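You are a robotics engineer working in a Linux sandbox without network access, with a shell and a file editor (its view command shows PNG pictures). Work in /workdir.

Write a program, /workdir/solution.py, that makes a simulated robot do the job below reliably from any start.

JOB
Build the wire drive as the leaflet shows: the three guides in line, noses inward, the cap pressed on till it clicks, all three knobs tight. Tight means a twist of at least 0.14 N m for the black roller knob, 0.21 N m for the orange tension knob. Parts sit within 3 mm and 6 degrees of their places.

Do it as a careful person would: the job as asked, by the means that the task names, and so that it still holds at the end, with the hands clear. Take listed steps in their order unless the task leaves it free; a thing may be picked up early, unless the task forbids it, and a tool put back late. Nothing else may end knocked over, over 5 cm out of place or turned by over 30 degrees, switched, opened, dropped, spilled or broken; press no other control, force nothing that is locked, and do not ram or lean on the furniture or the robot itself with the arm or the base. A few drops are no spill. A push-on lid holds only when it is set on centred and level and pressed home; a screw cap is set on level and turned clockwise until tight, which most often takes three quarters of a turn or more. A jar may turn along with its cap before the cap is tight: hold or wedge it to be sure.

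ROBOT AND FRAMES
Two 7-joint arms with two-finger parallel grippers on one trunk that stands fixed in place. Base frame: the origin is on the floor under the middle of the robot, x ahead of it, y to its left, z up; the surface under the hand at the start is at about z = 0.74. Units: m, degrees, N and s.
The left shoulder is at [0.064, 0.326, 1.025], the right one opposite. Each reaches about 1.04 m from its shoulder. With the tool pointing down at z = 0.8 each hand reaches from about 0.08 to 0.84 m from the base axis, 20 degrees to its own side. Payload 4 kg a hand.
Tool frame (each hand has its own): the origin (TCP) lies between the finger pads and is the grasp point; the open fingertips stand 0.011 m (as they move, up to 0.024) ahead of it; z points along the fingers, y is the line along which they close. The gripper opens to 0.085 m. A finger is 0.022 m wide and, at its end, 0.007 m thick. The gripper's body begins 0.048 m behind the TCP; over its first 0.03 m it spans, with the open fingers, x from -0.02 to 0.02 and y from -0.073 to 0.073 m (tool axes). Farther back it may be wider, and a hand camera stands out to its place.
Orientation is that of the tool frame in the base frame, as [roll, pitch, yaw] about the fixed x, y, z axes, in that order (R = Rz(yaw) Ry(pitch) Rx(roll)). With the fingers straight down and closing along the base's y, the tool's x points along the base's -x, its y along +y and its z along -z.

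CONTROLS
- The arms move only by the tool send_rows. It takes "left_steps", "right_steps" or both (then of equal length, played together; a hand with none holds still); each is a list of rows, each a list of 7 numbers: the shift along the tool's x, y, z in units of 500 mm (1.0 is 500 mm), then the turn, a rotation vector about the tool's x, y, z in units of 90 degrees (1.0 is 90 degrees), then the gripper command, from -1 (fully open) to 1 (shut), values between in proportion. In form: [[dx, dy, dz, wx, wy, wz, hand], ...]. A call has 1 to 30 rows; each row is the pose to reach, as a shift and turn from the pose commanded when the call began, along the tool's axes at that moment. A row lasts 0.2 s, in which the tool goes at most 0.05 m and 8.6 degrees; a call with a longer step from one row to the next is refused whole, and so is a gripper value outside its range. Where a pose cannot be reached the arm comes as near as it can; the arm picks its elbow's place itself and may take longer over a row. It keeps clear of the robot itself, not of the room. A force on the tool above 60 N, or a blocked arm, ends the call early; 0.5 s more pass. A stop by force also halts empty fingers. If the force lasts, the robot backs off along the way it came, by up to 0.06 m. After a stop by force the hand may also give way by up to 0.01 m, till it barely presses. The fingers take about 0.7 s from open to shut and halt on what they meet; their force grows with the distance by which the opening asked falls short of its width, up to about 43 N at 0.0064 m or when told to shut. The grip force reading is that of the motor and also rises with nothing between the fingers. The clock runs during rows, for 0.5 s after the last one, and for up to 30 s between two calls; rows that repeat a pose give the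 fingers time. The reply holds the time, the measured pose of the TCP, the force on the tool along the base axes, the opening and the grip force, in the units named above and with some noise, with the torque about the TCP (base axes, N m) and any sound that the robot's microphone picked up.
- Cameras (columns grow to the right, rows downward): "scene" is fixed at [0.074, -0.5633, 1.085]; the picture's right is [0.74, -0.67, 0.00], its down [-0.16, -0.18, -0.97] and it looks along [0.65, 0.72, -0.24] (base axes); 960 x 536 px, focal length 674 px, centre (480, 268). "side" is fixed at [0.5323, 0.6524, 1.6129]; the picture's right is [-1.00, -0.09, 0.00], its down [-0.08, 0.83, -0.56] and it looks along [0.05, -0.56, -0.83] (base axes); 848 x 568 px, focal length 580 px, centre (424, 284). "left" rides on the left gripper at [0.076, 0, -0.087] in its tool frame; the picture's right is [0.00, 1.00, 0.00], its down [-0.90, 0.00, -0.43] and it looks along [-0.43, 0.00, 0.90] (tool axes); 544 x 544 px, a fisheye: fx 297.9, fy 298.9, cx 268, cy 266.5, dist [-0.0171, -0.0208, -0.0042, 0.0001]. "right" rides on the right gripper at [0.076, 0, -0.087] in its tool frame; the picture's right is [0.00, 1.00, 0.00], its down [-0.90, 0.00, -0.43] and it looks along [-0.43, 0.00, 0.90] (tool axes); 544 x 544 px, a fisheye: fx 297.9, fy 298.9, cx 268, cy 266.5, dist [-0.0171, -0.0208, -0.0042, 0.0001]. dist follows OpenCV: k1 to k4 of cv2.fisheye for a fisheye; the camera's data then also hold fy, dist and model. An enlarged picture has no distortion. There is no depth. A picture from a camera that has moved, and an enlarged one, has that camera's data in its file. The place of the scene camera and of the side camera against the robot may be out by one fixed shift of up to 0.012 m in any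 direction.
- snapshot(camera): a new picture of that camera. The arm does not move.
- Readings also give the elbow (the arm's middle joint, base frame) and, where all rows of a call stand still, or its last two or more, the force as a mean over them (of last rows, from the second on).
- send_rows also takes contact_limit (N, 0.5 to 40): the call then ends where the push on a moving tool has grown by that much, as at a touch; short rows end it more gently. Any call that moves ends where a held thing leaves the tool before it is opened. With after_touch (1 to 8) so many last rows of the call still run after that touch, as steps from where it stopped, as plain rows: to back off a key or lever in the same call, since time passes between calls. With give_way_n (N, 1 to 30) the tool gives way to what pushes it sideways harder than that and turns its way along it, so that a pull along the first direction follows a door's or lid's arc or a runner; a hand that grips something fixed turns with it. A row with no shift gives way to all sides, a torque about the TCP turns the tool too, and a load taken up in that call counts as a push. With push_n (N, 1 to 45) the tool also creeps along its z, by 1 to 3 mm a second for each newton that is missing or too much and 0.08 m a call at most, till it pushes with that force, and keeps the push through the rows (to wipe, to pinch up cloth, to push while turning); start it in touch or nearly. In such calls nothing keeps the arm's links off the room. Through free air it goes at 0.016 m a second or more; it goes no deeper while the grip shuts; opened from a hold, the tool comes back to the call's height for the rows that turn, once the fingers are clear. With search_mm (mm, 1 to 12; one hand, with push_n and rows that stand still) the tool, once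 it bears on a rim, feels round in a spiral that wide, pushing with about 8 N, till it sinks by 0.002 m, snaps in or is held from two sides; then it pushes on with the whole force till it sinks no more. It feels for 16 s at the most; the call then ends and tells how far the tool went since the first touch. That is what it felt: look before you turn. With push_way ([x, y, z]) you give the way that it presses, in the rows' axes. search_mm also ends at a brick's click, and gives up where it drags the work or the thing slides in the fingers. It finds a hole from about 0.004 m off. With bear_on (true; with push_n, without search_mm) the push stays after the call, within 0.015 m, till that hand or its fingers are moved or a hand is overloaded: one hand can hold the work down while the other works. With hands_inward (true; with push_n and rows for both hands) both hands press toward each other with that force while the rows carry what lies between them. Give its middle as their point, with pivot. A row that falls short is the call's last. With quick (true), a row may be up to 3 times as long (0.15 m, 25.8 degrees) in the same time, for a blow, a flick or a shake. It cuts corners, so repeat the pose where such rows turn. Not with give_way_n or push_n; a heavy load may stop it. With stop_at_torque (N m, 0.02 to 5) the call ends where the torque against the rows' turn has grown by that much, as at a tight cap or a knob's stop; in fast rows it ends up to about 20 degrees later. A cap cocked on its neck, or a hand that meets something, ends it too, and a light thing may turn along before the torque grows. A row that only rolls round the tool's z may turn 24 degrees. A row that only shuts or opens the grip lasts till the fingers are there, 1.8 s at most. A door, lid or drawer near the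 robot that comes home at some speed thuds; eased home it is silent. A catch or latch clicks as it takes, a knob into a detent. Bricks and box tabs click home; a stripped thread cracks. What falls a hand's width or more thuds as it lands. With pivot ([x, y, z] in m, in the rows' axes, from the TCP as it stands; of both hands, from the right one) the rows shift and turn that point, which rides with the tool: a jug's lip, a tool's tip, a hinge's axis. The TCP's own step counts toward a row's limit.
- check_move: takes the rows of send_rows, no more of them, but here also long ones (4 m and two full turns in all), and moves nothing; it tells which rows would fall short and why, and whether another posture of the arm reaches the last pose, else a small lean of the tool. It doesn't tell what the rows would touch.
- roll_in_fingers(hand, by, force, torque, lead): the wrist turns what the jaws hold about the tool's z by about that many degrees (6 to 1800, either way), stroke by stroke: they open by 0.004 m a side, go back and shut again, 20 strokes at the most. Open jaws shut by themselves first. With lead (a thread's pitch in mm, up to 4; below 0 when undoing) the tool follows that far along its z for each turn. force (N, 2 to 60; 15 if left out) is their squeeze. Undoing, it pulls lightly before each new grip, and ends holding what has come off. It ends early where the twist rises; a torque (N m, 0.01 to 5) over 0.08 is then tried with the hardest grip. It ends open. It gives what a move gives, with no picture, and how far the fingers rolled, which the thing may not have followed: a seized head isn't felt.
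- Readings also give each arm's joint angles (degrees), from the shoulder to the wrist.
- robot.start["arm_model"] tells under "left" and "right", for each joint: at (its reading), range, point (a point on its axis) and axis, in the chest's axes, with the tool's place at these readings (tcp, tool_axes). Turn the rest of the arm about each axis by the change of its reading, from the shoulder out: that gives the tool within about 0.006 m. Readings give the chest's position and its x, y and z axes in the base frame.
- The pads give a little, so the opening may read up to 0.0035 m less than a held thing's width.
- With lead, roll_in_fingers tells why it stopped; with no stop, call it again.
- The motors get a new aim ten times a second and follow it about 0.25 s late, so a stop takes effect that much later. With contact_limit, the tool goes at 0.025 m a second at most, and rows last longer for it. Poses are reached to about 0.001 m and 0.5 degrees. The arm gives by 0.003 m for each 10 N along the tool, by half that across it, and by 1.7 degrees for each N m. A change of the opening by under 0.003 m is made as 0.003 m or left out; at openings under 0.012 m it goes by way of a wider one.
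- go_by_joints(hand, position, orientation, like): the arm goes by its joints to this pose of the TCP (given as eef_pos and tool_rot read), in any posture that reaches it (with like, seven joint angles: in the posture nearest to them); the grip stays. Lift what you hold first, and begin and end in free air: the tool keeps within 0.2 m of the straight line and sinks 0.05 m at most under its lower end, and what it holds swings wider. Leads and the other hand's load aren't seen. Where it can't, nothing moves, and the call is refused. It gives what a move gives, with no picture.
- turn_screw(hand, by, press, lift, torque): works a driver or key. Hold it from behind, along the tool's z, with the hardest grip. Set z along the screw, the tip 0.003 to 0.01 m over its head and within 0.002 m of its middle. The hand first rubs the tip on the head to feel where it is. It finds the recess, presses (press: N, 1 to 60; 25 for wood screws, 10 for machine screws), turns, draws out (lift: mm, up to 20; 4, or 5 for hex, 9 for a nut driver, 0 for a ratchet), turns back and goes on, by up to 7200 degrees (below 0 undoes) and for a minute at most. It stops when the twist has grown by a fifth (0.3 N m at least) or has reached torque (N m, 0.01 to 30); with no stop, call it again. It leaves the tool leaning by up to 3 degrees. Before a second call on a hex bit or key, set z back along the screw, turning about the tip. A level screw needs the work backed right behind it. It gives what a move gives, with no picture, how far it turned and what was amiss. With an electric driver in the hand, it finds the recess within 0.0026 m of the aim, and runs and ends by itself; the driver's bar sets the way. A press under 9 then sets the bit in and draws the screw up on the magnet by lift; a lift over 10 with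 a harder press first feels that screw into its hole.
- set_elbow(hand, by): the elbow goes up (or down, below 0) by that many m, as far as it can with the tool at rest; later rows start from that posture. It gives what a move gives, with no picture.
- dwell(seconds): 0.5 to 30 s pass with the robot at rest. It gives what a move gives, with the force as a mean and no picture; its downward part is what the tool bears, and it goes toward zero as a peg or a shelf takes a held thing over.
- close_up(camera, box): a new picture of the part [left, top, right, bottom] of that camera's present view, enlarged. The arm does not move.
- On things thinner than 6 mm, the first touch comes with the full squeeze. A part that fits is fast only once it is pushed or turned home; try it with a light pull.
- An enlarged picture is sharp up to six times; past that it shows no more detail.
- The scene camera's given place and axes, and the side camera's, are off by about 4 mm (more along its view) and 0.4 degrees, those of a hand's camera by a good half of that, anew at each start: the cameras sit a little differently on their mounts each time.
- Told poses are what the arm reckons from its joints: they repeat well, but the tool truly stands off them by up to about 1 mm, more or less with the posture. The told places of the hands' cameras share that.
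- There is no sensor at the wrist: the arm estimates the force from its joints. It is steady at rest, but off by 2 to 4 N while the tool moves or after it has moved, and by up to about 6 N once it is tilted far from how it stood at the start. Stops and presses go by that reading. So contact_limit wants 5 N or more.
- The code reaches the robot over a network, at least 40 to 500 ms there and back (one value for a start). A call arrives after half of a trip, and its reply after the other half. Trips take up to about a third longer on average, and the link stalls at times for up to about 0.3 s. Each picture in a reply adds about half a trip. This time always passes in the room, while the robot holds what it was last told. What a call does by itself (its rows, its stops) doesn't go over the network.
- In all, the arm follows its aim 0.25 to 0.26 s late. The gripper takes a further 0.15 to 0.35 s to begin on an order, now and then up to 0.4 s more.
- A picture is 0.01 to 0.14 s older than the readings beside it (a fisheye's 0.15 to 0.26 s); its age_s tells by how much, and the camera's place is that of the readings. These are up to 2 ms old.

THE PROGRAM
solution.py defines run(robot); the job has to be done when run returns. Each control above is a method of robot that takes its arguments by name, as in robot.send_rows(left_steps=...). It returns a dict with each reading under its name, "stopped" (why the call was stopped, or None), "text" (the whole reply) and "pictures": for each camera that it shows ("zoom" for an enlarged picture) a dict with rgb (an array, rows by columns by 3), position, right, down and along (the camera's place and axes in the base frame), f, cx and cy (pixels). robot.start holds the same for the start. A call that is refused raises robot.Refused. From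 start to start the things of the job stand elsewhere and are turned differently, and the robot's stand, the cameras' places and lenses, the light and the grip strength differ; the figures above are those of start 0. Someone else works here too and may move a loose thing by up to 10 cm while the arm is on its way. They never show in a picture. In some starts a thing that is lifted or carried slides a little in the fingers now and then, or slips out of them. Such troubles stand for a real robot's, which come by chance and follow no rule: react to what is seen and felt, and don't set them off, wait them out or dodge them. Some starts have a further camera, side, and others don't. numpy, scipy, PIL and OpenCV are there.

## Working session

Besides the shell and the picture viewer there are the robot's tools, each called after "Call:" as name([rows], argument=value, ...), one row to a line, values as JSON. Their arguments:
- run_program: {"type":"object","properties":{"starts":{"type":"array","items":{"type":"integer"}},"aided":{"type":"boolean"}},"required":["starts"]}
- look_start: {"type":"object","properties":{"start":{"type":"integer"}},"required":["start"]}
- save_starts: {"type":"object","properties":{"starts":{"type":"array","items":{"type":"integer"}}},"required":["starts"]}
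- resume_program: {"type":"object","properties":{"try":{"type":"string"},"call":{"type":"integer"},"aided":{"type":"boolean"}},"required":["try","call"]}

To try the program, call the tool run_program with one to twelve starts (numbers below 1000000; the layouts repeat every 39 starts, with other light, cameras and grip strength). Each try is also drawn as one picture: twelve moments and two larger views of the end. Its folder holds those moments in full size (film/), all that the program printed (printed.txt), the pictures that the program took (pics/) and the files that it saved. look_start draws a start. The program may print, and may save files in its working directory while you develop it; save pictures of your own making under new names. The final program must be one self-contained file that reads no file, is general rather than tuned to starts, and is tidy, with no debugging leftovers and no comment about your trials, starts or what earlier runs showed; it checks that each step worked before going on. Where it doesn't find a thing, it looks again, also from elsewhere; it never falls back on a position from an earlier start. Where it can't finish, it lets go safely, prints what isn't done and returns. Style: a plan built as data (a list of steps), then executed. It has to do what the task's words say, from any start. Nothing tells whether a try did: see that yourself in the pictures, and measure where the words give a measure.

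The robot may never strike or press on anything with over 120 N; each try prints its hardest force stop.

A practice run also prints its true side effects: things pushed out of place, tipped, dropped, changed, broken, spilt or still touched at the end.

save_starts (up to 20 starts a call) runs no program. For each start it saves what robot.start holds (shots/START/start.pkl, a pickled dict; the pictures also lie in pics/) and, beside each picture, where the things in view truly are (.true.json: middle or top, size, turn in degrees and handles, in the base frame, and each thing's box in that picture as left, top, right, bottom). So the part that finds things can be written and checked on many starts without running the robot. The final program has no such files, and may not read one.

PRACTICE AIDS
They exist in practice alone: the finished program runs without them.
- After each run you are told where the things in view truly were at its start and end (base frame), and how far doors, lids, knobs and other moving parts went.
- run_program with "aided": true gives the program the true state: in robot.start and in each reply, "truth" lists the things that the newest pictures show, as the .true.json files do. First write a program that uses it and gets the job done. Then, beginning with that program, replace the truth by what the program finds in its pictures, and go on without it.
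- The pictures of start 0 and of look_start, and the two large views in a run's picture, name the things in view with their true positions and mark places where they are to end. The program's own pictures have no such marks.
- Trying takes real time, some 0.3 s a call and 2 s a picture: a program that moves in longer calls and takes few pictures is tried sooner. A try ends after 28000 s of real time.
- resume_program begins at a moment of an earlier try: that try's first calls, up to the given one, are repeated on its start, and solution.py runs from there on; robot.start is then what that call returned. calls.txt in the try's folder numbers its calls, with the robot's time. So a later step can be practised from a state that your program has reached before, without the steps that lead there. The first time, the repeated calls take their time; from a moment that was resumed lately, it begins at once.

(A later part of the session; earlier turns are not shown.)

Call:
run_program(starts=[0,1,2,4,6,8,9,13,14,17,18,19], aided=true)

```text
start 0: the program ran to its end; ended at 7623 s after 2521 calls; force stops 0; side effects: none; picture: runs/014_start0/film.png
truly, at the start (base frame, m): wire drive base middle [0.666, -0.014, 0.798], turned -94.0 degrees; brass pinion middle [0.51, 0.032, 0.745], turned -146.0 degrees; white centre guide middle [0.775, 0.318, 0.755], turned 168.0 degrees; black drive gear middle [0.541, 0.387, 0.751], turned 64.0 degrees; grooved feed roller middle [0.693, 0.194, 0.746], turned -167.0 degrees; geared pressure roller middle [0.526, -0.102, 0.751], turned 46.0 degrees; black drive gear middle [0.795, 0.182, 0.751], turned 169.0 degrees; grooved feed roller middle [0.893, 0.295, 0.746], turned 134.0 degrees; geared pressure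 roller middle [0.84, -0.114, 0.751], turned -112.0 degrees; blue inlet guide middle [0.501, 0.085, 0.756], turned 28.0 degrees; brass outlet guide middle [0.452, 0.139, 0.756], turned 155.0 degrees; red pressure bridge middle [0.603, 0.158, 0.75], turned 50.0 degrees; yellow shaft cap middle [0.728, 0.335, 0.748], turned -28.0 degrees; black roller knob middle [0.558, 0.271, 0.751], turned 37.0 degrees; black roller knob middle [0.695, 0.464, 0.751], turned 161.0 degrees; orange tension knob middle [0.521, -0.233, 0.757], turned -10.0 degrees
truly, at the end (base frame, m): wire drive base middle [0.667, -0.014, 0.798], turned -94.0 degrees; brass pinion middle [0.629, -0.011, 0.823], turned -145.0 degrees; white centre guide middle [0.664, -0.014, 0.833], turned 85.0 degrees; black drive gear middle [0.646, 0.018, 0.829], turned 31.0 degrees; grooved feed roller middle [0.646, 0.018, 0.834], turned -151.0 degrees; geared pressure roller middle [0.686, 0.015, 0.829], turned 5.0 degrees; black drive gear middle [0.642, -0.042, 0.829], turned 122.0 degrees; grooved feed roller middle [0.643, -0.042, 0.834], turned 40.0 degrees; geared pressure roller middle [0.682, -0.046, 0.829], turned -13.0 degrees; blue inlet guide middle [0.669, 0.048, 0.834], turned -95.0 degrees; brass outlet guide middle [0.66, -0.076, 0.834], turned 86.0 degrees; red pressure bridge middle [0.7, -0.017, 0.851], turned -95.0 degrees; yellow shaft cap middle [0.628, -0.011, 0.836], turned -53.0 degrees; black roller knob middle [0.647, 0.018, 0.852], turned 175.0 degrees; black roller knob middle [0.642, -0.042, 0.852], turned -137.0 degrees; orange tension knob middle [0.716, -0.018, 0.866], turned 145.0 degrees
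[363] black roller knob: it is not where it was
[2521] The wire drive is built.
real 5495 cpu 74

start 1: the program ran to its end; ended at 1417 s after 587 calls; force stops 0; side effects: none; picture: runs/014_start1/film.png
truly, at the start (base frame, m): wire drive base middle [0.59, 0.067, 0.798], turned -9.0 degrees; brass pinion middle [0.434, -0.009, 0.745], turned -13.0 degrees; white centre guide middle [0.51, 0.21, 0.755], turned -89.0 degrees; black drive gear middle [0.458, 0.211, 0.751], turned 54.0 degrees; grooved feed roller middle [0.659, 0.434, 0.746], turned 111.0 degrees; geared pressure roller middle [0.627, -0.061, 0.751], turned 49.0 degrees; black drive gear middle [0.8, 0.476, 0.751], turned -143.0 degrees; grooved feed roller middle [0.482, 0.408, 0.746], turned 145.0 degrees; geared pressure roller middle [0.648, -0.2, 0.751], turned -164.0 degrees; blue inlet guide middle [0.484, -0.089, 0.756], turned 118.0 degrees; brass outlet guide middle [0.533, -0.077, 0.756], turned 122.0 degrees; red pressure bridge middle [0.553, -0.183, 0.75], turned -126.0 degrees; yellow shaft cap middle [0.621, 0.569, 0.748], turned 2.0 degrees; black roller knob middle [0.607, 0.256, 0.751], turned -173.0 degrees; black roller knob middle [0.571, 0.184, 0.751], turned -81.0 degrees; orange tension knob middle [0.424, -0.115, 0.757], turned 6.0 degrees
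truly, at the end (base frame, m): wire drive base middle [0.59, 0.067, 0.798], turned -9.0 degrees; brass pinion middle [0.584, 0.029, 0.823], turned 3.0 degrees; white centre guide middle [0.59, 0.065, 0.833], turned -74.0 degrees; black drive gear middle [0.556, 0.05, 0.829], turned 54.0 degrees; grooved feed roller middle [0.556, 0.05, 0.834], turned 91.0 degrees; geared pressure roller middle [0.563, 0.089, 0.829], turned 54.0 degrees; black drive gear middle [0.616, 0.04, 0.829], turned -163.0 degrees; grooved feed roller middle [0.615, 0.04, 0.834], turned 65.0 degrees; geared pressure roller middle [0.623, 0.08, 0.829], turned 162.0 degrees; blue inlet guide middle [0.528, 0.075, 0.834], turned -9.0 degrees; brass outlet guide middle [0.651, 0.054, 0.834], turned 171.0 degrees; red pressure bridge middle [0.595, 0.101, 0.851], turned -9.0 degrees; yellow shaft cap middle [0.584, 0.029, 0.836], turned -35.0 degrees; black roller knob middle [0.557, 0.05, 0.852], turned -100.0 degrees; black roller knob middle [0.616, 0.04, 0.852], turned -100.0 degrees; orange tension knob middle [0.598, 0.116, 0.866], turned 45.0 degrees
[587] The wire drive is built.
real 928 cpu 61

start 2: the program ran to its end; ended at 1363 s after 694 calls; force stops 0; side effects: none; picture: runs/014_start2/film.png
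truly, at the start (base frame, m): wire drive base middle [0.594, 0.091, 0.798], turned 77.0 degrees; brass pinion middle [0.571, 0.241, 0.745], turned 169.0 degrees; white centre guide middle [0.416, 0.127, 0.755], turned 93.0 degrees; black drive gear middle [0.418, 0.493, 0.751], turned 57.0 degrees; grooved feed roller middle [0.454, 0.408, 0.746], turned -130.0 degrees; geared pressure roller middle [0.605, -0.259, 0.751], turned -75.0 degrees; black drive gear middle [0.545, 0.4, 0.751], turned 53.0 degrees; grooved feed roller middle [0.748, 0.181, 0.746], turned 101.0 degrees; geared pressure roller middle [0.608, -0.074, 0.751], turned 143.0 degrees; blue inlet guide middle [0.603, -0.187, 0.756], turned -68.0 degrees; brass outlet guide middle [0.808, -0.189, 0.756], turned -28.0 degrees; red pressure bridge middle [0.424, 0.047, 0.75], turned -20.0 degrees; yellow shaft cap middle [0.416, 0.266, 0.748], turned -135.0 degrees; black roller knob middle [0.5, 0.479, 0.751], turned 80.0 degrees; black roller knob middle [0.718, 0.53, 0.751], turned 170.0 degrees; orange tension knob middle [0.71, -0.106, 0.757], turned -153.0 degrees
truly, at the end (base frame, m): wire drive base middle [0.594, 0.091, 0.798], turned 77.0 degrees; brass pinion middle [0.631, 0.083, 0.823], turned 154.0 degrees; white centre guide middle [0.596, 0.091, 0.833], turned 110.0 degrees; black drive gear middle [0.609, 0.057, 0.829], turned 6.0 degrees; grooved feed roller middle [0.609, 0.057, 0.834], turned -153.0 degrees; geared pressure roller middle [0.57, 0.066, 0.829], turned -58.0 degrees; black drive gear middle [0.622, 0.116, 0.829], turned 20.0 degrees; grooved feed roller middle [0.623, 0.116, 0.834], turned 88.0 degrees; geared pressure roller middle [0.584, 0.124, 0.829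], turned -130.0 degrees; blue inlet guide middle [0.582, 0.03, 0.834], turned 77.0 degrees; brass outlet guide middle [0.61, 0.152, 0.834], turned -103.0 degrees; red pressure bridge middle [0.56, 0.1, 0.851], turned 77.0 degrees; yellow shaft cap middle [0.631, 0.083, 0.836], turned -148.0 degrees; black roller knob middle [0.609, 0.057, 0.852], turned 33.0 degrees; black roller knob middle [0.623, 0.115, 0.852], turned -103.0 degrees; orange tension knob middle [0.546, 0.103, 0.866], turned -87.0 degrees
[149] white centre guide: the fingers did not close on it as they should
[176] white centre guide: the fingers did not close on it as they should
[461] geared pressure roller: the left hand was stopped in row 4 (left hand): the held thing left the tool; the commanded pose is now the measured one
[488] geared pressure roller: the right hand was stopped in row 5 (right hand): the held thing left the tool; the commanded pose is now the measured one
[694] The wire drive is built.
real 1000 cpu 92

start 4: the program ran to its end; ended at 1407 s after 632 calls; force stops 0; side effects: none; picture: runs/014_start4/film.png
truly, at the start (base frame, m): wire drive base middle [0.648, -0.066, 0.798], turned -177.0 degrees; brass pinion middle [0.428, -0.045, 0.745], turned 59.0 degrees; white centre guide middle [0.418, 0.22, 0.755], turned -138.0 degrees; black drive gear middle [0.696, 0.218, 0.751], turned -144.0 degrees; grooved feed roller middle [0.518, 0.26, 0.746], turned -75.0 degrees; geared pressure roller middle [0.419, -0.314, 0.751], turned -141.0 degrees; black drive gear middle [0.549, 0.378, 0.751], turned 28.0 degrees; grooved feed roller middle [0.613, 0.166, 0.746], turned -85.0 degrees; geared pressure roller middle [0.505, -0.119, 0.751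], turned 93.0 degrees; blue inlet guide middle [0.655, -0.284, 0.756], turned 28.0 degrees; brass outlet guide middle [0.53, -0.214, 0.756], turned 33.0 degrees; red pressure bridge middle [0.526, -0.356, 0.75], turned 64.0 degrees; yellow shaft cap middle [0.385, 0.367, 0.748], turned -152.0 degrees; black roller knob middle [0.447, 0.289, 0.751], turned -147.0 degrees; black roller knob middle [0.71, 0.353, 0.751], turned 101.0 degrees; orange tension knob middle [0.588, -0.203, 0.757], turned 92.0 degrees
truly, at the end (base frame, m): wire drive base middle [0.648, -0.066, 0.798], turned -177.0 degrees; brass pinion middle [0.646, -0.027, 0.823], turned 67.0 degrees; white centre guide middle [0.648, -0.063, 0.833], turned -175.0 degrees; black drive gear middle [0.616, -0.045, 0.829], turned -168.0 degrees; grooved feed roller middle [0.676, -0.042, 0.834], turned -93.0 degrees; geared pressure roller middle [0.679, -0.082, 0.829], turned -169.0 degrees; black drive gear middle [0.676, -0.042, 0.829], turned 57.0 degrees; grooved feed roller middle [0.616, -0.045, 0.834], turned -122.0 degrees; geared pressure roller middle [0.619, -0.085, 0.829], turned 12.0 degrees; blue inlet guide middle [0.71, -0.06, 0.834], turned -177.0 degrees; brass outlet guide middle [0.585, -0.066, 0.834], turned 3.0 degrees; red pressure bridge middle [0.649, -0.1, 0.851], turned -177.0 degrees; yellow shaft cap middle [0.646, -0.027, 0.836], turned 170.0 degrees; black roller knob middle [0.677, -0.042, 0.852], turned 5.0 degrees; black roller knob middle [0.617, -0.045, 0.852], turned 138.0 degrees; orange tension knob middle [0.65, -0.115, 0.866], turned -124.0 degrees
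[632] The wire drive is built.
real 965 cpu 69

start 6: the program ran to its end; ended at 487 s after 355 calls; force stops 0; side effects: wf middle is still touched; picture: runs/014_start6/film.png
truly, at the start (base frame, m): wire drive base middle [0.645, 0.135, 0.798], turned 13.0 degrees; brass pinion middle [0.433, 0.382, 0.745], turned 2.0 degrees; white centre guide middle [0.688, 0.532, 0.755], turned 43.0 degrees; black drive gear middle [0.677, 0.428, 0.751], turned -125.0 degrees; grooved feed roller middle [0.516, 0.47, 0.746], turned -134.0 degrees; geared pressure roller middle [0.39, 0.049, 0.751], turned -95.0 degrees; black drive gear middle [0.455, 0.276, 0.751], turned -106.0 degrees; grooved feed roller middle [0.742, 0.603, 0.746], turned 81.0 degrees; geared pressure roller middle [0.547, -0.157, 0.751], turned -165.0 degrees; blue inlet guide middle [0.465, -0.089, 0.756], turned 64.0 degrees; brass outlet guide middle [0.529, -0.236, 0.756], turned 113.0 degrees; red pressure bridge middle [0.385, 0.175, 0.75], turned 4.0 degrees; yellow shaft cap middle [0.563, 0.336, 0.748], turned 95.0 degrees; black roller knob middle [0.636, 0.362, 0.751], turned -168.0 degrees; black roller knob middle [0.637, 0.271, 0.751], turned -138.0 degrees; orange tension knob middle [0.392, -0.09, 0.757], turned 158.0 degrees
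truly, at the end (base frame, m): wire drive base middle [0.645, 0.135, 0.798], turned 13.0 degrees; brass pinion middle [0.654, 0.097, 0.823], turned -39.0 degrees; white centre guide middle [0.33, 0.479, 0.976], turned 56.0 degrees; black drive gear middle [0.677, 0.428, 0.751], turned -125.0 degrees; grooved feed roller middle [0.516, 0.47, 0.746], turned -134.0 degrees; geared pressure roller middle [0.39, 0.049, 0.751], turned -95.0 degrees; black drive gear middle [0.455, 0.276, 0.751], turned -106.0 degrees; grooved feed roller middle [0.742, 0.603, 0.746], turned 81.0 degrees; geared pressure roller middle [0.547, -0.157, 0.751], turned -165.0 degrees; blue inlet guide middle [0.465, -0.089, 0.756], turned 64.0 degrees; brass outlet guide middle [0.529, -0.236, 0.756], turned 113.0 degrees; red pressure bridge middle [0.385, 0.175, 0.75], turned 4.0 degrees; yellow shaft cap middle [0.563, 0.336, 0.748], turned 95.0 degrees; black roller knob middle [0.636, 0.362, 0.751], turned -168.0 degrees; black roller knob middle [0.637, 0.271, 0.751], turned -138.0 degrees; orange tension knob middle [0.392, -0.09, 0.757], turned 158.0 degrees
[128] white centre guide: the fingers did not close on it as they should
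[158] white centre guide: the fingers did not close on it as they should
[185] white centre guide: the fingers did not close on it as they should
[219] white centre guide: the fingers did not close on it as they should
[250] white centre guide: the fingers did not close on it as they should
[283] white centre guide: the fingers did not close on it as they should
[317] white centre guide: the fingers did not close on it as they should
[350] white centre guide: the fingers did not close on it as they should
[350] Stopped: it has failed too often. Not done: white centre guide, yellow shaft cap, black drive gear, black drive gear, grooved feed roller, grooved feed roller, black roller knob, black roller knob, geared pressure roller, geared pressure roller, blue inlet guide, brass outlet guide, red pressure bridge, orange tension knob.
real 545 cpu 134

start 8: the program ran to its end; ended at 1483 s after 777 calls; force stops 0; side effects: none; picture: runs/014_start8/film.png
truly, at the start (base frame, m): wire drive base middle [0.566, 0.041, 0.798], turned 158.0 degrees; brass pinion middle [0.483, 0.388, 0.745], turned -148.0 degrees; white centre guide middle [0.438, 0.293, 0.755], turned -1.0 degrees; black drive gear middle [0.734, 0.149, 0.751], turned -164.0 degrees; grooved feed roller middle [0.634, 0.469, 0.746], turned -117.0 degrees; geared pressure roller middle [0.509, -0.102, 0.751], turned -68.0 degrees; black drive gear middle [0.714, 0.366, 0.751], turned -52.0 degrees; grooved feed roller middle [0.648, 0.218, 0.746], turned 34.0 degrees; geared pressure roller middle [0.573, -0.205, 0.751], turned 86.0 degrees; blue inlet guide middle [0.514, -0.32, 0.756], turned -45.0 degrees; brass outlet guide middle [0.714, -0.203, 0.756], turned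 83.0 degrees; red pressure bridge middle [0.726, 0.066, 0.75], turned -87.0 degrees; yellow shaft cap middle [0.819, 0.422, 0.748], turned 8.0 degrees; black roller knob middle [0.491, 0.439, 0.751], turned -96.0 degrees; black roller knob middle [0.841, 0.32, 0.751], turned -37.0 degrees; orange tension knob middle [0.717, -0.073, 0.757], turned 48.0 degrees
truly, at the end (base frame, m): wire drive base middle [0.566, 0.041, 0.798], turned 158.0 degrees; brass pinion middle [0.581, 0.077, 0.823], turned 158.0 degrees; white centre guide middle [0.567, 0.043, 0.833], turned -23.0 degrees; black drive gear middle [0.546, 0.072, 0.829], turned -157.0 degrees; grooved feed roller middle [0.546, 0.073, 0.834], turned 161.0 degrees; geared pressure roller middle [0.587, 0.013, 0.829], turned -40.0 degrees; black drive gear middle [0.602, 0.05, 0.829], turned -76.0 degrees; grooved feed roller middle [0.602, 0.05, 0.834], turned 42.0 degrees; geared pressure roller middle [0.531, 0.036, 0.829], turned -147.0 degrees; blue inlet guide middle [0.48, -0.237, 0.751], turned 33.0 degrees; brass outlet guide middle [0.714, -0.203, 0.756], turned 83.0 degrees; red pressure bridge middle [0.726, 0.066, 0.75], turned -87.0 degrees; yellow shaft cap middle [0.58, 0.076, 0.837], turned -35.0 degrees; black roller knob middle [0.602, 0.05, 0.852], turned -67.0 degrees; black roller knob middle [0.547, 0.073, 0.852], turned -67.0 degrees; orange tension knob middle [0.717, -0.073, 0.757], turned 48.0 degrees
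[171] yellow shaft cap: the fingers did not close on it as they should
[506] blue inlet guide: the right hand was stopped in row 15 (right hand): the held thing left the tool; the commanded pose is now the measured one
[775] Stopped: it is not to be seen. Not done: blue inlet guide, brass outlet guide, red pressure bridge, orange tension knob.
real 1125 cpu 269

start 9: the program ran to its end; ended at 1446 s after 703 calls; force stops 0; side effects: none; picture: runs/014_start9/film.png
truly, at the start (base frame, m): wire drive base middle [0.628, -0.112, 0.798], turned -85.0 degrees; brass pinion middle [0.627, 0.249, 0.745], turned 174.0 degrees; white centre guide middle [0.578, 0.367, 0.755], turned 28.0 degrees; black drive gear middle [0.639, 0.076, 0.751], turned -85.0 degrees; grooved feed roller middle [0.508, 0.443, 0.746], turned -140.0 degrees; geared pressure roller middle [0.534, 0.04, 0.751], turned -28.0 degrees; black drive gear middle [0.745, 0.527, 0.751], turned -45.0 degrees; grooved feed roller middle [0.517, 0.298, 0.746], turned -80.0 degrees; geared pressure roller middle [0.477, -0.339, 0.751], turned -81.0 degrees; blue inlet guide middle [0.781, -0.194, 0.756], turned 84.0 degrees; brass outlet guide middle [0.547, -0.312, 0.756], turned 30.0 degrees; red pressure bridge middle [0.455, 0.205, 0.75], turned -24.0 degrees; yellow shaft cap middle [0.476, 0.086, 0.748], turned 30.0 degrees; black roller knob middle [0.595, 0.171, 0.751], turned 97.0 degrees; black roller knob middle [0.464, 0.373, 0.751], turned 136.0 degrees; orange tension knob middle [0.636, -0.269, 0.757], turned 46.0 degrees
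truly, at the end (base frame, m): wire drive base middle [0.628, -0.112, 0.798], turned -85.0 degrees; brass pinion middle [0.59, -0.115, 0.823], turned 120.0 degrees; white centre guide middle [0.626, -0.112, 0.833], turned -86.0 degrees; black drive gear middle [0.604, -0.084, 0.829], turned -120.0 degrees; grooved feed roller middle [0.604, -0.084, 0.834], turned -172.0 degrees; geared pressure roller middle [0.648, -0.14, 0.829], turned -94.0 degrees; black drive gear middle [0.609, -0.143, 0.829], turned -101.0 degrees; grooved feed roller middle [0.608, -0.143, 0.834], turned -59.0 degrees; geared pressure roller middle [0.643, -0.08, 0.829], turned -22.0 degrees; blue inlet guide middle [0.621, -0.049, 0.834], turned -83.0 degrees; brass outlet guide middle [0.631, -0.174, 0.834], turned 95.0 degrees; red pressure bridge middle [0.663, -0.108, 0.851], turned -85.0 degrees; yellow shaft cap middle [0.59, -0.115, 0.837], turned 15.0 degrees; black roller knob middle [0.609, -0.143, 0.852], turned 140.0 degrees; black roller knob middle [0.603, -0.084, 0.852], turned -128.0 degrees; orange tension knob middle [0.678, -0.107, 0.866], turned -156.0 degrees
[523] blue inlet guide: it has slid in the fingers
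[557] blue inlet guide: it does not go on
[703] The wire drive is built.
real 982 cpu 62

start 13: the program ran to its end; ended at 1395 s after 656 calls; force stops 0; side effects: none; picture: runs/014_start13/film.png
truly, at the start (base frame, m): wire drive base middle [0.677, -0.164, 0.798], turned 85.0 degrees; brass pinion middle [0.664, 0.327, 0.745], turned 161.0 degrees; white centre guide middle [0.628, -0.031, 0.755], turned -140.0 degrees; black drive gear middle [0.633, 0.495, 0.751], turned 67.0 degrees; grooved feed roller middle [0.782, 0.189, 0.746], turned 139.0 degrees; geared pressure roller middle [0.788, -0.16, 0.751], turned 90.0 degrees; black drive gear middle [0.741, 0.42, 0.751], turned 110.0 degrees; grooved feed roller middle [0.713, 0.12, 0.746], turned 80.0 degrees; geared pressure roller middle [0.608, -0.388, 0.751], turned -114.0 degrees; blue inlet guide middle [0.71, 0.015, 0.756], turned -162.0 degrees; brass outlet guide middle [0.494, 0.159, 0.756], turned -28.0 degrees; red pressure bridge middle [0.509, 0.024, 0.75], turned 140.0 degrees; yellow shaft cap middle [0.679, 0.394, 0.748], turned -141.0 degrees; black roller knob middle [0.538, 0.108, 0.751], turned 25.0 degrees; black roller knob middle [0.731, 0.271, 0.751], turned 88.0 degrees; orange tension knob middle [0.518, -0.081, 0.757], turned 97.0 degrees
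truly, at the end (base frame, m): wire drive base middle [0.677, -0.164, 0.798], turned 85.0 degrees; brass pinion middle [0.715, -0.167, 0.823], turned -108.0 degrees; white centre guide middle [0.679, -0.164, 0.833], turned -94.0 degrees; black drive gear middle [0.696, -0.196, 0.829], turned 50.0 degrees; grooved feed roller middle [0.702, -0.135, 0.834], turned 42.0 degrees; geared pressure roller middle [0.788, -0.16, 0.751], turned 90.0 degrees; black drive gear middle [0.702, -0.135, 0.829], turned 50.0 degrees; grooved feed roller middle [0.696, -0.196, 0.834], turned 118.0 degrees; geared pressure roller middle [0.657, -0.192, 0.829], turned -86.0 degrees; blue inlet guide middle [0.71, 0.015, 0.756], turned -162.0 degrees; brass outlet guide middle [0.494, 0.159, 0.756], turned -28.0 degrees; red pressure bridge middle [0.509, 0.024, 0.75], turned 140.0 degrees; yellow shaft cap middle [0.715, -0.167, 0.836], turned 155.0 degrees; black roller knob middle [0.697, -0.196, 0.852], turned 40.0 degrees; black roller knob middle [0.701, -0.136, 0.852], turned -140.0 degrees; orange tension knob middle [0.518, -0.081, 0.757], turned 97.0 degrees
[144] brass pinion: the right hand was stopped in row 6 (right hand): the held thing left the tool; the commanded pose is now the measured one
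[168] brass pinion: the right hand was stopped in row 6 (right hand): the held thing left the tool; the commanded pose is now the measured one
[639] geared pressure roller: no hand can bring it to its seat
[641] geared pressure roller: no hand can bring it to its seat
[643] geared pressure roller: no hand can bring it to its seat
[645] geared pressure roller: no hand can bring it to its seat
[647] geared pressure roller: no hand can bring it to its seat
[649] geared pressure roller: no hand can bring it to its seat
[651] geared pressure roller: no hand can bring it to its seat
[653] geared pressure roller: no hand can bring it to its seat
[653] Stopped: it has failed too often. Not done: geared pressure roller, blue inlet guide, brass outlet guide, red pressure bridge, orange tension knob.
real 919 cpu 106

start 14: the program ran to its end; ended at 1317 s after 703 calls; force stops 0; side effects: none; picture: runs/014_start14/film.png
truly, at the start (base frame, m): wire drive base middle [0.572, 0.1, 0.798], turned -90.0 degrees; brass pinion middle [0.35, 0.115, 0.745], turned 69.0 degrees; white centre guide middle [0.663, 0.43, 0.755], turned -29.0 degrees; black drive gear middle [0.459, 0.192, 0.751], turned -34.0 degrees; grooved feed roller middle [0.491, 0.316, 0.746], turned -32.0 degrees; geared pressure roller middle [0.546, -0.069, 0.751], turned -170.0 degrees; black drive gear middle [0.424, 0.534, 0.751], turned 16.0 degrees; grooved feed roller middle [0.726, 0.034, 0.746], turned 149.0 degrees; geared pressure roller middle [0.435, 0.001, 0.751], turned -70.0 degrees; blue inlet guide middle [0.473, -0.175, 0.756], turned 139.0 degrees; brass outlet guide middle [0.454, -0.345, 0.756], turned -121.0 degrees; red pressure bridge middle [0.674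, -0.056, 0.75], turned -98.0 degrees; yellow shaft cap middle [0.437, 0.123, 0.748], turned 84.0 degrees; black roller knob middle [0.461, 0.381, 0.751], turned -81.0 degrees; black roller knob middle [0.698, 0.14, 0.751], turned 73.0 degrees; orange tension knob middle [0.598, -0.23, 0.757], turned 124.0 degrees
truly, at the end (base frame, m): wire drive base middle [0.572, 0.1, 0.798], turned -90.0 degrees; brass pinion middle [0.534, 0.1, 0.823], turned 77.0 degrees; white centre guide middle [0.57, 0.1, 0.833], turned -60.0 degrees; black drive gear middle [0.55, 0.13, 0.829], turned -99.0 degrees; grooved feed roller middle [0.55, 0.13, 0.834], turned -42.0 degrees; geared pressure roller middle [0.59, 0.07, 0.829], turned -135.0 degrees; black drive gear middle [0.55, 0.07, 0.829], turned -45.0 degrees; grooved feed roller middle [0.55, 0.07, 0.834], turned -171.0 degrees; geared pressure roller middle [0.59, 0.13, 0.829], turned -27.0 degrees; blue inlet guide middle [0.382, -0.005, 0.756], turned -150.0 degrees; brass outlet guide middle [0.454, -0.345, 0.756], turned -121.0 degrees; red pressure bridge middle [0.674, -0.056, 0.75], turned -98.0 degrees; yellow shaft cap middle [0.534, 0.1, 0.836], turned 84.0 degrees; black roller knob middle [0.55, 0.13, 0.852], turned 45.0 degrees; black roller knob middle [0.55, 0.07, 0.852], turned 137.0 degrees; orange tension knob middle [0.598, -0.23, 0.757], turned 124.0 degrees
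[138] yellow shaft cap: it is not where it was
[466] blue inlet guide: it has slid in the fingers
[500] blue inlet guide: it does not go on
[531] blue inlet guide: it has slid in the fingers
[562] blue inlet guide: it has slid in the fingers
[598] blue inlet guide: it has slid in the fingers
[629] blue inlet guide: it has slid in the fingers
[660] blue inlet guide: it has slid in the fingers
[691] blue inlet guide: it has slid in the fingers
[691] Stopped: it has failed too often. Not done: blue inlet guide, brass outlet guide, red pressure bridge, orange tension knob.
real 835 cpu 58

start 17: the program ran to its end; ended at 1564 s after 910 calls; force stops 0; side effects: none; picture: runs/014_start17/film.png
truly, at the start (base frame, m): wire drive base middle [0.665, 0.033, 0.798], turned -179.0 degrees; brass pinion middle [0.434, -0.056, 0.745], turned -1.0 degrees; white centre guide middle [0.847, 0.299, 0.755], turned 50.0 degrees; black drive gear middle [0.588, 0.552, 0.751], turned 123.0 degrees; grooved feed roller middle [0.529, 0.407, 0.746], turned 83.0 degrees; geared pressure roller middle [0.676, -0.114, 0.751], turned 104.0 degrees; black drive gear middle [0.455, 0.426, 0.751], turned 105.0 degrees; grooved feed roller middle [0.724, 0.369, 0.746], turned 165.0 degrees; geared pressure roller middle [0.705, -0.266, 0.751], turned 60.0 degrees; blue inlet guide middle [0.639, 0.173, 0.756], turned -33.0 degrees; brass outlet guide middle [0.454, 0.007, 0.756], turned 104.0 degrees; red pressure bridge middle [0.548, -0.159, 0.75], turned -17.0 degrees; yellow shaft cap middle [0.609, 0.417, 0.748], turned -108.0 degrees; black roller knob middle [0.5, 0.194, 0.751], turned 148.0 degrees; black roller knob middle [0.693, 0.208, 0.751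], turned 21.0 degrees; orange tension knob middle [0.486, -0.045, 0.757], turned 95.0 degrees
truly, at the end (base frame, m): wire drive base middle [0.665, 0.033, 0.798], turned -179.0 degrees; brass pinion middle [0.664, 0.072, 0.823], turned 27.0 degrees; white centre guide middle [0.664, 0.036, 0.833], turned -16.0 degrees; black drive gear middle [0.694, 0.056, 0.829], turned 82.0 degrees; grooved feed roller middle [0.694, 0.056, 0.834], turned 73.0 degrees; geared pressure roller middle [0.695, 0.016, 0.829], turned 82.0 degrees; black drive gear middle [0.634, 0.055, 0.829], turned 82.0 degrees; grooved feed roller middle [0.634, 0.055, 0.834], turned 95.0 degrees; geared pressure roller middle [0.635, 0.015, 0.829], turned 45.0 degrees; blue inlet guide middle [0.727, 0.036, 0.834], turned -179.0 degrees; brass outlet guide middle [0.602, 0.035, 0.834], turned 0.0 degrees; red pressure bridge middle [0.665, -0.001, 0.85], turned -179.0 degrees; yellow shaft cap middle [0.664, 0.071, 0.836], turned -147.0 degrees; black roller knob middle [0.694, 0.056, 0.852], turned -134.0 degrees; black roller knob middle [0.634, 0.055, 0.852], turned 137.0 degrees; orange tension knob middle [0.665, -0.017, 0.872], turned 80.0 degrees
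[188] yellow shaft cap: the fingers did not close on it as they should
[251] black drive gear: the fingers did not close on it as they should
[669] orange tension knob: it is not on its seat
[908] Stopped: it is not to be seen. Not done: orange tension knob.
real 1116 cpu 207

start 18: the program ran to its end; ended at 508 s after 320 calls; force stops 0; side effects: wf middle is still touched; picture: runs/014_start18/film.png
truly, at the start (base frame, m): wire drive base middle [0.588, 0.05, 0.798], turned -152.0 degrees; brass pinion middle [0.516, 0.484, 0.745], turned 119.0 degrees; white centre guide middle [0.59, 0.415, 0.755], turned 4.0 degrees; black drive gear middle [0.595, 0.521, 0.751], turned 39.0 degrees; grooved feed roller middle [0.643, 0.328, 0.746], turned -50.0 degrees; geared pressure roller middle [0.434, 0.145, 0.751], turned -91.0 degrees; black drive gear middle [0.779, 0.078, 0.751], turned -3.0 degrees; grooved feed roller middle [0.565, 0.311, 0.746], turned -76.0 degrees; geared pressure roller middle [0.546, -0.13, 0.751], turned 122.0 degrees; blue inlet guide middle [0.778, -0.278, 0.756], turned -173.0 degrees; brass outlet guide middle [0.682, -0.171, 0.756], turned 1.0 degrees; red pressure bridge middle [0.763, -0.143, 0.75], turned 104.0 degrees; yellow shaft cap middle [0.632, 0.191, 0.748], turned 25.0 degrees; black roller knob middle [0.565, 0.374, 0.751], turned -18.0 degrees; black roller knob middle [0.536, 0.43, 0.751], turned 103.0 degrees; orange tension knob middle [0.468, -0.122, 0.757], turned -95.0 degrees
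truly, at the end (base frame, m): wire drive base middle [0.588, 0.05, 0.798], turned -152.0 degrees; brass pinion middle [0.569, 0.083, 0.823], turned 42.0 degrees; white centre guide middle [0.33, 0.478, 0.978], turned 22.0 degrees; black drive gear middle [0.595, 0.521, 0.751], turned 39.0 degrees; grooved feed roller middle [0.643, 0.328, 0.746], turned -50.0 degrees; geared pressure roller middle [0.434, 0.145, 0.751], turned -91.0 degrees; black drive gear middle [0.779, 0.078, 0.751], turned -3.0 degrees; grooved feed roller middle [0.565, 0.311, 0.746], turned -76.0 degrees; geared pressure roller middle [0.546, -0.13, 0.751], turned 122.0 degrees; blue inlet guide middle [0.778, -0.278, 0.756], turned -173.0 degrees; brass outlet guide middle [0.682, -0.171, 0.756], turned 1.0 degrees; red pressure bridge middle [0.763, -0.143, 0.75], turned 104.0 degrees; yellow shaft cap middle [0.632, 0.191, 0.748], turned 25.0 degrees; black roller knob middle [0.565, 0.374, 0.751], turned -18.0 degrees; black roller knob middle [0.536, 0.43, 0.751], turned 103.0 degrees; orange tension knob middle [0.468, -0.122, 0.757], turned -95.0 degrees
[128] white centre guide: the fingers did not close on it as they should
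[156] white centre guide: the fingers did not close on it as they should
[183] white centre guide: the fingers did not close on it as they should
[213] white centre guide: the fingers did not close on it as they should
[239] white centre guide: the fingers did not close on it as they should
[263] white centre guide: the fingers did not close on it as they should
[291] white centre guide: the fingers did not close on it as they should
[317] white centre guide: the fingers did not close on it as they should
[317] Stopped: it has failed too often. Not done: white centre guide, yellow shaft cap, black drive gear, black drive gear, grooved feed roller, grooved feed roller, black roller knob, black roller knob, geared pressure roller, geared pressure roller, blue inlet guide, brass outlet guide, red pressure bridge, orange tension knob.
real 511 cpu 113

start 19: the program ran to its end; ended at 1403 s after 655 calls; force stops 0; side effects: none; picture: runs/014_start19/film.png
truly, at the start (base frame, m): wire drive base middle [0.624, 0.187, 0.798], turned -9.0 degrees; brass pinion middle [0.599, 0.341, 0.745], turned -89.0 degrees; white centre guide middle [0.785, 0.238, 0.755], turned 56.0 degrees; black drive gear middle [0.474, 0.268, 0.751], turned 121.0 degrees; grooved feed roller middle [0.715, 0.567, 0.746], turned -57.0 degrees; geared pressure roller middle [0.412, -0.111, 0.751], turned 96.0 degrees; black drive gear middle [0.539, 0.381, 0.751], turned -24.0 degrees; grooved feed roller middle [0.674, 0.36, 0.746], turned -116.0 degrees; geared pressure roller middle [0.607, 0.056, 0.751], turned -52.0 degrees; blue inlet guide middle [0.595, -0.296, 0.756], turned -124.0 degrees; brass outlet guide middle [0.729, -0.183, 0.756], turned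 -132.0 degrees; red pressure bridge middle [0.537, -0.066, 0.75], turned 56.0 degrees; yellow shaft cap middle [0.472, 0.068, 0.748], turned -173.0 degrees; black roller knob middle [0.509, 0.454, 0.751], turned -7.0 degrees; black roller knob middle [0.65, 0.542, 0.751], turned 83.0 degrees; orange tension knob middle [0.497, -0.366, 0.757], turned -119.0 degrees
truly, at the end (base frame, m): wire drive base middle [0.624, 0.187, 0.798], turned -9.0 degrees; brass pinion middle [0.618, 0.149, 0.823], turned -74.0 degrees; white centre guide middle [0.623, 0.185, 0.833], turned -28.0 degrees; black drive gear middle [0.59, 0.17, 0.829], turned 153.0 degrees; grooved feed roller middle [0.59, 0.17, 0.834], turned -66.0 degrees; geared pressure roller middle [0.656, 0.2, 0.829], turned 180.0 degrees; black drive gear middle [0.649, 0.16, 0.829], turned -33.0 degrees; grooved feed roller middle [0.65, 0.159, 0.834], turned -176.0 degrees; geared pressure roller middle [0.597, 0.209, 0.829], turned -46.0 degrees; blue inlet guide middle [0.562, 0.195, 0.834], turned -9.0 degrees; brass outlet guide middle [0.685, 0.174, 0.834], turned 171.0 degrees; red pressure bridge middle [0.63, 0.221, 0.851], turned -10.0 degrees; yellow shaft cap middle [0.617, 0.149, 0.836], turned -155.0 degrees; black roller knob middle [0.65, 0.16, 0.852], turned 71.0 degrees; black roller knob middle [0.59, 0.17, 0.852], turned 127.0 degrees; orange tension knob middle [0.632, 0.236, 0.866], turned -27.0 degrees
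[140] white centre guide: the fingers did not close on it as they should
[655] The wire drive is built.
real 1001 cpu 82
```

```bash
cd /workdir; for s in 1 2 6 14; do echo == $s; grep -A9 -m1 "TAKE white" runs/014_start$s/log.txt | cut -c1-210 ; done; echo; grep -h -E "LOST|FELL" runs/014_start*/log.txt | cut -c1-200
```

```text
== 1
[120 216s] TAKE white centre guide [511.11 210.31] 1.12 left 0 Grip(heading=60, width=14, tips=13) rolls -31.72 -12.95
[123 222s]   take white centre guide 0.71 124 [-0.73 -0.85 -0.   -0.    0.   -4.95] depth 0.13 v0123_take
[125 226s]   move {'contact_limit': 8} [ 0.22 -0.06  0.11  0.3   0.11 -0.08] [ 0.2 -0.1 -1. ] 
[131 232s]   take white centre guide 0.68 114 [ 0.19 -0.06  0.    0.   -0.    6.85] depth -0.18 v0131_take
[131 232s]   gripped 14.1 28.7 [ 0.03  0.1   0.21 -0.15  0.35 -6.85] ('true', array([-0.47, -0.45, 22.4 ]), 1)
[135 238s]   base sight_base 0.68 [ 0.06  0.02  0.   -0.    0.   -0.05] v0135_base
[136 238s]   hold-fit [ 0.   -0.18  0.07  0.36 -0.12 -0.6 ] depth -0.11 0.64 14.1 v0136_hold ('true', array([ 0.04, -0.95, 22.3 ]), 1)
[142 248s]   move {'contact_limit': 10} [ 0.24  0.08  2.09 -0.07 -0.1   0.01] [-0.7 -0.5  3.7] 
[143 248s]   hold-fit [-0.   -0.06  0.07  0.12  0.18 -0.28] depth 0.19 0.51 14.1 v0143_hold ('true', array([ 0.25, -0.85, 22.39]), 1)
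[146 253s]   check_seat white centre guide 0.66 123 [ 0.38 -0.09 -0.   -0.    0.   -0.54] depth 0.72 v0146_check_seat
== 2
[136 190s] TAKE white centre guide [415.64 126.8 ] 0.77 left 0 Grip(heading=90, width=14, tips=13) rolls 29.93 100.69
[141 197s]   take white centre guide 0.78 124 [-0.1   0.99 -0.   -0.    0.   -5.89] depth 0.12 v0141_take
[143 200s]   move {'contact_limit': 8} [ 0.16 -0.09  0.41 -0.09  0.11 -0.1 ] [-1.  -1.   0.3] 
[149 205s]   take white centre guide 0.62 124 [-0.37  0.22  0.    0.    0.   -6.07] depth -0.01 v0149_take
[149 205s] PRINT white centre guide: the fingers did not close on it as they should
[149 205s] RECOVER [415.6 128.1 778.1] 21.2
[157 215s]   identify [322.1  135.82] 548.0 [ 0.08 -0.18] none [('centre guide', 0.37, 131), ('ow shaft cap', 0.26, 96)] v0157_id
[158 215s]   identify [415.39 127.21] 224.0 [ 0.07 -0.15] none [('centre guide', 0.3, 136), (' inlet guide', 0.23, 117)] v0158_id
[158 215s] SCAN (array([415.64, 126.8 ]),) 13 False
[164 222s]   identify [324.99 124.79] 476.0 [ 0.07 -0.17] none [(' inlet guide', 0.38, 200), ('outlet guide', 0.38, 200)] v0164_id
== 6
[118 170s] TAKE white centre guide [690.2  530.81] 0.76 left 0 Grip(heading=90, width=14, tips=13) rolls -76.67 31.36
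[121 175s]   take white centre guide 0.7 123 [-3.17  0.3  -0.    0.    0.   -5.99] depth 0.43 v0121_take
[123 178s]   move {'contact_limit': 8} [ 0.08 -1.1  -0.19 -0.15 -0.4  -0.12] [-0.3  1.4  2.2] 
[128 182s]   take white centre guide 0.61 123 [-0.06  0.32 -0.    0.   -0.    0.69] depth 1.14 v0128_take
[128 182s] PRINT white centre guide: the fingers did not close on it as they should
[128 182s] RECOVER [686.9 531.3 776.8] 21.1
[135 193s]   identify [659.1  226.56] 728.0 [-0.11 -0.46] none [(' inlet guide', 0.27, 157), ('outlet guide', 0.27, 157)] v0135_id
[136 193s]   identify [687.06 532.94] 256.0 [ 0.07 -0.17] none [('ow shaft cap', 0.31, 61), (' inlet guide', 0.21, 128)] v0136_id
[136 193s] SCAN (array([690.2 , 530.81]),) 13 False
[140 199s]   identify [649.26 243.58] 152.0 [-0.13 -0.43] none [(' roller knob', 0.23, 113), ('centre guide', 0.16, 79)] v0140_id
== 14
[111 183s] TAKE white centre guide [661.78 431.3 ] 0.44 left 0 Grip(heading=90, width=14, tips=13) rolls 84.73 114.66
[114 189s]   take white centre guide 0.63 124 [ 1.84 -1.88 -0.   -0.   -0.    5.99] depth 0.34 v0114_take
[116 193s]   move {'contact_limit': 8} [ 0.17  0.57 -0.39 -0.21  0.06 -0.15] [0.6 0.7 0.1] 
[122 199s]   take white centre guide 0.52 97 [ 0.22  1.45 -0.   -0.    0.    0.16] depth 0.96 v0122_take
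[122 199s]   gripped 13.5 30.1 [-1.5   0.43  0.01  0.08 -0.16 -0.16] ('true', array([ 2.55, -0.1 , 22.21]), 0)
[126 205s]   base sight_base 0.81 [-0.22  0.11 -0.   -0.   -0.    0.07] v0126_base
[127 205s]   hold-fit [-0.01 -0.45  0.08 -0.24  0.6  -0.35] depth 0.99 0.51 13.5 v0127_hold ('true', array([ 1.47,  0.48, 22.4 ]), 0)
[131 211s]   move {'contact_limit': 10} [ 0.36 -0.19  2.04 -0.24 -0.08 -0.26] [-1.1  0.8  5.4] 
[132 211s]   hold-fit [-0.02 -0.24  0.12  0.64 -0.06 -0.03] depth 1.07 0.51 13.5 v0132_hold ('true', array([ 1.98,  0.27, 22.19]), 0)
[135 216s]   check_seat white centre guide 0.74 123 [ 0.43 -0.1  -0.    0.   -0.    0.57] depth 1.25 v0135_check_seat

[144 254s] LOST brass pinion [ 489.8 -161.3  766.4] 6 base [ 678.56 -165.05]
[150 263s] FELL [('brass pinion', array([ 489., -160.,  745.]), 0)]
[168 293s] LOST brass pinion [ 489.4 -159.8  766.1] 6 base [ 678.56 -165.05]
[175 302s] FELL [('brass pinion', array([ 485., -151.,  745.]), 0)]
[461 909s] LOST geared pressure roller [608.3 -73.  774.6] 6 base [595.59  91.43]
[474 929s] FELL [('geared pressure roller', array([ 605., -259.,  751.]), 0), ('geared pressure roller', array([611., -76., 751.]), 0)]
[488 948s] LOST geared pressure roller [ 604.9 -258.8  775. ] 6 base [595.59  91.43]
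[494 954s] FELL [('geared pressure roller', array([ 616., -280.,  751.]), 0), ('geared pressure roller', array([611., -76., 751.]), 0)]
[506 1037s] LOST blue inlet guide [ 508.5 -313.4  916.9] 23 base [566.68  42.76]
[512 1044s] FELL [('blue inlet guide', array([ 480., -237.,  751.]), 35)]
[517 1052s] FELL [('blue inlet guide', array([ 480., -237.,  751.]), 35)]
```

```bash
cd /workdir && cat > dev/tile.py <<'EOF'
import sys,cv2,numpy as np,os
out=sys.argv[1];n=int(sys.argv[2]);fs=sys.argv[3:]
if os.path.exists(out): os.remove(out)
W=int(os.environ.get('W',360))
ims=[cv2.imread(f) for f in fs]
h,w=ims[0].shape[:2]; h=h*W//w; w=W
ims=[cv2.resize(i,(w,h),interpolation=cv2.INTER_AREA) for i in ims]
for i,f in zip(ims,fs): cv2.putText(i,'/'.join(x.replace('start','') for x in f.split('/')[1:]),(4,14),0,0.45,(0,255,255),1)
while len(ims)%n: ims.append(ims[0]*0)
cv2.imwrite(out,np.vstack([np.hstack(ims[i:i+n]) for i in range(0,len(ims),n)]))
EOF
python3 dev/tile.py /tmp/a.png 4 runs/014_start1/v0123_take.jpg runs/014_start1/v0131_take.jpg runs/014_start1/v0146_check_seat.jpg runs/014_start2/v0141_take.jpg runs/014_start6/v0121_take.jpg runs/014_start14/v0114_take.jpg runs/013_start3/v0128_take.jpg runs/013_start3/v0136_take.jpg; grep -h "NEW white" runs/01[34]_start*/log.txt | cut -c1-150
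```

```text
[25 38s]   identify [612.34 472.78] 420.0 [ 0.1  -0.21] NEW white centre guide [('centre guide', 0.89, 124), (' inlet guide', 0.43, 174)] 
[621 1160s]   identify [831.97 -66.98] 260.0 [ 0.09 -0.13] NEW white centre guide [(' inlet guide', 0.5, 171), ('outlet guide', 0.5, 171)] 
[26 34s]   identify [705.49 312.12] 332.0 [ 0.04 -0.18] NEW white centre guide [('centre guide', 0.91, 124), (' inlet guide', 0.38, 199)] 
[28 34s]   identify [787.71  23.82] 364.0 [ 0.1  -0.13] NEW white centre guide [(' inlet guide', 0.5, 182), ('outlet guide', 0.5, 182)] 
[29 34s]   identify [791.9  -15.93] 240.0 [ 0.09 -0.12] NEW white centre guide [(' inlet guide', 0.48, 144), ('outlet guide', 0.48, 144)] 
[35 44s]   identify [595.38 544.06] 416.0 [ 0.09 -0.22] NEW white centre guide [('centre guide', 0.92, 124), (' inlet guide', 0.41, 199)] 
[7 13s]   identify [373.67 238.37] 436.0 [ 0.13 -0.24] NEW white centre guide [('centre guide', 0.81, 127), ('ow shaft cap', 0.36, 96)] 
[25 38s]   identify [774.81 325.74] 364.0 [ 0.08 -0.17] NEW white centre guide [('centre guide', 0.63, 124), ('ow shaft cap', 0.36, 96)] 
[13 15s]   identify [509.7  211.67] 268.0 [ 0.11 -0.21] NEW white centre guide [('centre guide', 0.65, 133), ('ow shaft cap', 0.51, 95)] 
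[23 39s]   identify [625.47 -32.63] 396.0 [ 0.08 -0.23] NEW white centre guide [('centre guide', 0.86, 124), (' inlet guide', 0.44, 200)] 
[14 14s]   identify [659.43 429.4 ] 280.0 [ 0.08 -0.21] NEW white centre guide [('centre guide', 0.79, 124), (' inlet guide', 0.35, 180)] 
[29 38s]   identify [850.31 300.51] 332.0 [ 0.09 -0.2 ] NEW white centre guide [('centre guide', 0.85, 125), (' inlet guide', 0.35, 201)] 
[13 15s]   identify [592.83 417.38] 580.0 [ 0.08 -0.17] NEW white centre guide [('centre guide', 0.75, 124), (' inlet guide', 0.39, 198)] 
[143 224s]   identify [590.87 414.7 ] 284.0 [ 0.08 -0.18] NEW white centre guide [('centre guide', 0.66, 134), ('ow shaft cap', 0.43, 96)] 
[170 266s]   identify [590.42 414.99] 284.0 [ 0.08 -0.17] NEW white centre guide [('centre guide', 0.66, 134), ('ow shaft cap', 0.42, 96)] 
[199 309s]   identify [590.63 414.48] 268.0 [ 0.08 -0.17] NEW white centre guide [('centre guide', 0.67, 134), ('ow shaft cap', 0.42, 96)] 
[228 356s]   identify [590.25 414.53] 256.0 [ 0.08 -0.17] NEW white centre guide [('centre guide', 0.66, 134), ('ow shaft cap', 0.42, 96)] 
[255 396s]   identify [589.44 414.54] 284.0 [ 0.09 -0.17] NEW white centre guide [('centre guide', 0.66, 134), ('ow shaft cap', 0.41, 96)] 
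[280 437s]   identify [588.94 414.78] 288.0 [ 0.08 -0.18] NEW white centre guide [('centre guide', 0.67, 134), ('ow shaft cap', 0.42, 96)] 
[306 479s]   identify [588.81 414.14] 276.0 [ 0.08 -0.17] NEW white centre guide [('centre guide', 0.66, 134), ('ow shaft cap', 0.43, 96)] 
[22 36s]   identify [786.71 237.51] 260.0 [ 0.08 -0.2 ] NEW white centre guide [('centre guide', 0.66, 138), ('ow shaft cap', 0.43, 94)] 
[155 238s]   identify [785.34 239.44] 244.0 [ 0.08 -0.19] NEW white centre guide [('centre guide', 0.66, 134), ('ow shaft cap', 0.38, 94)] 
[10 16s]   identify [412.8  126.28] 400.0 [ 0.07 -0.17] NEW white centre guide [('centre guide', 0.68, 124), ('ow shaft cap', 0.41, 96)] 
[165 222s]   identify [411.7 126.5] 400.0 [ 0.07 -0.17] NEW white centre guide [('centre guide', 0.7, 123), (' inlet guide', 0.36, 199)] 
[190 254s]   identify [411.36 126.32] 400.0 [ 0.07 -0.17] NEW white centre guide [('centre guide', 0.67, 123), (' inlet guide', 0.36, 199)] 
[11 16s]   identify [414.61 220.34] 404.0 [ 0.04 -0.22] NEW white centre guide [('centre guide', 0.75, 128), (' inlet guide', 0.22, 184)] 
[30 46s]   identify [688.57 533.18] 380.0 [ 0.06 -0.18] NEW white centre guide [('centre guide', 0.73, 128), (' inlet guide', 0.32, 188)] 
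[145 204s]   identify [685.16 534.24] 364.0 [ 0.07 -0.18] NEW white centre guide [('centre guide', 0.73, 128), ('ow shaft cap', 0.31, 97)] 
[175 245s]   identify [685.53 534.58] 372.0 [ 0.07 -0.17] NEW white centre guide [('centre guide', 0.73, 128), ('ow shaft cap', 0.31, 96)] 
[204 286s]   identify [686.08 535.22] 380.0 [ 0.07 -0.18] NEW white centre guide [('centre guide', 0.73, 128), (' inlet guide', 0.3, 188)] 
[237 329s]   identify [685.67 534.51] 360.0 [ 0.07 -0.17] NEW white centre guide [('centre guide', 0.72, 124), (' inlet guide', 0.3, 188)] 
[268 374s]   identify [685.93 534.73] 364.0 [ 0.06 -0.17] NEW white centre guide [('centre guide', 0.74, 128), ('ow shaft cap', 0.3, 96)] 
[303 417s]   identify [685.58 533.98] 364.0 [ 0.06 -0.17] NEW white centre guide [('centre guide', 0.74, 128), (' inlet guide', 0.3, 188)] 
[339 462s]   identify [685.67 534.88] 384.0 [ 0.06 -0.17] NEW white centre guide [('centre guide', 0.73, 124), ('ow shaft cap', 0.29, 96)] 
[8 15s]   identify [436.41 296.85] 432.0 [ 0.15 -0.25] NEW white centre guide [('centre guide', 0.83, 125), (' inlet guide', 0.34, 185)] 
[16 14s]   identify [576.57 369.63] 436.0 [ 0.07 -0.18] NEW white centre guide [('centre guide', 0.7, 128), (' inlet guide', 0.33, 199)] 
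```

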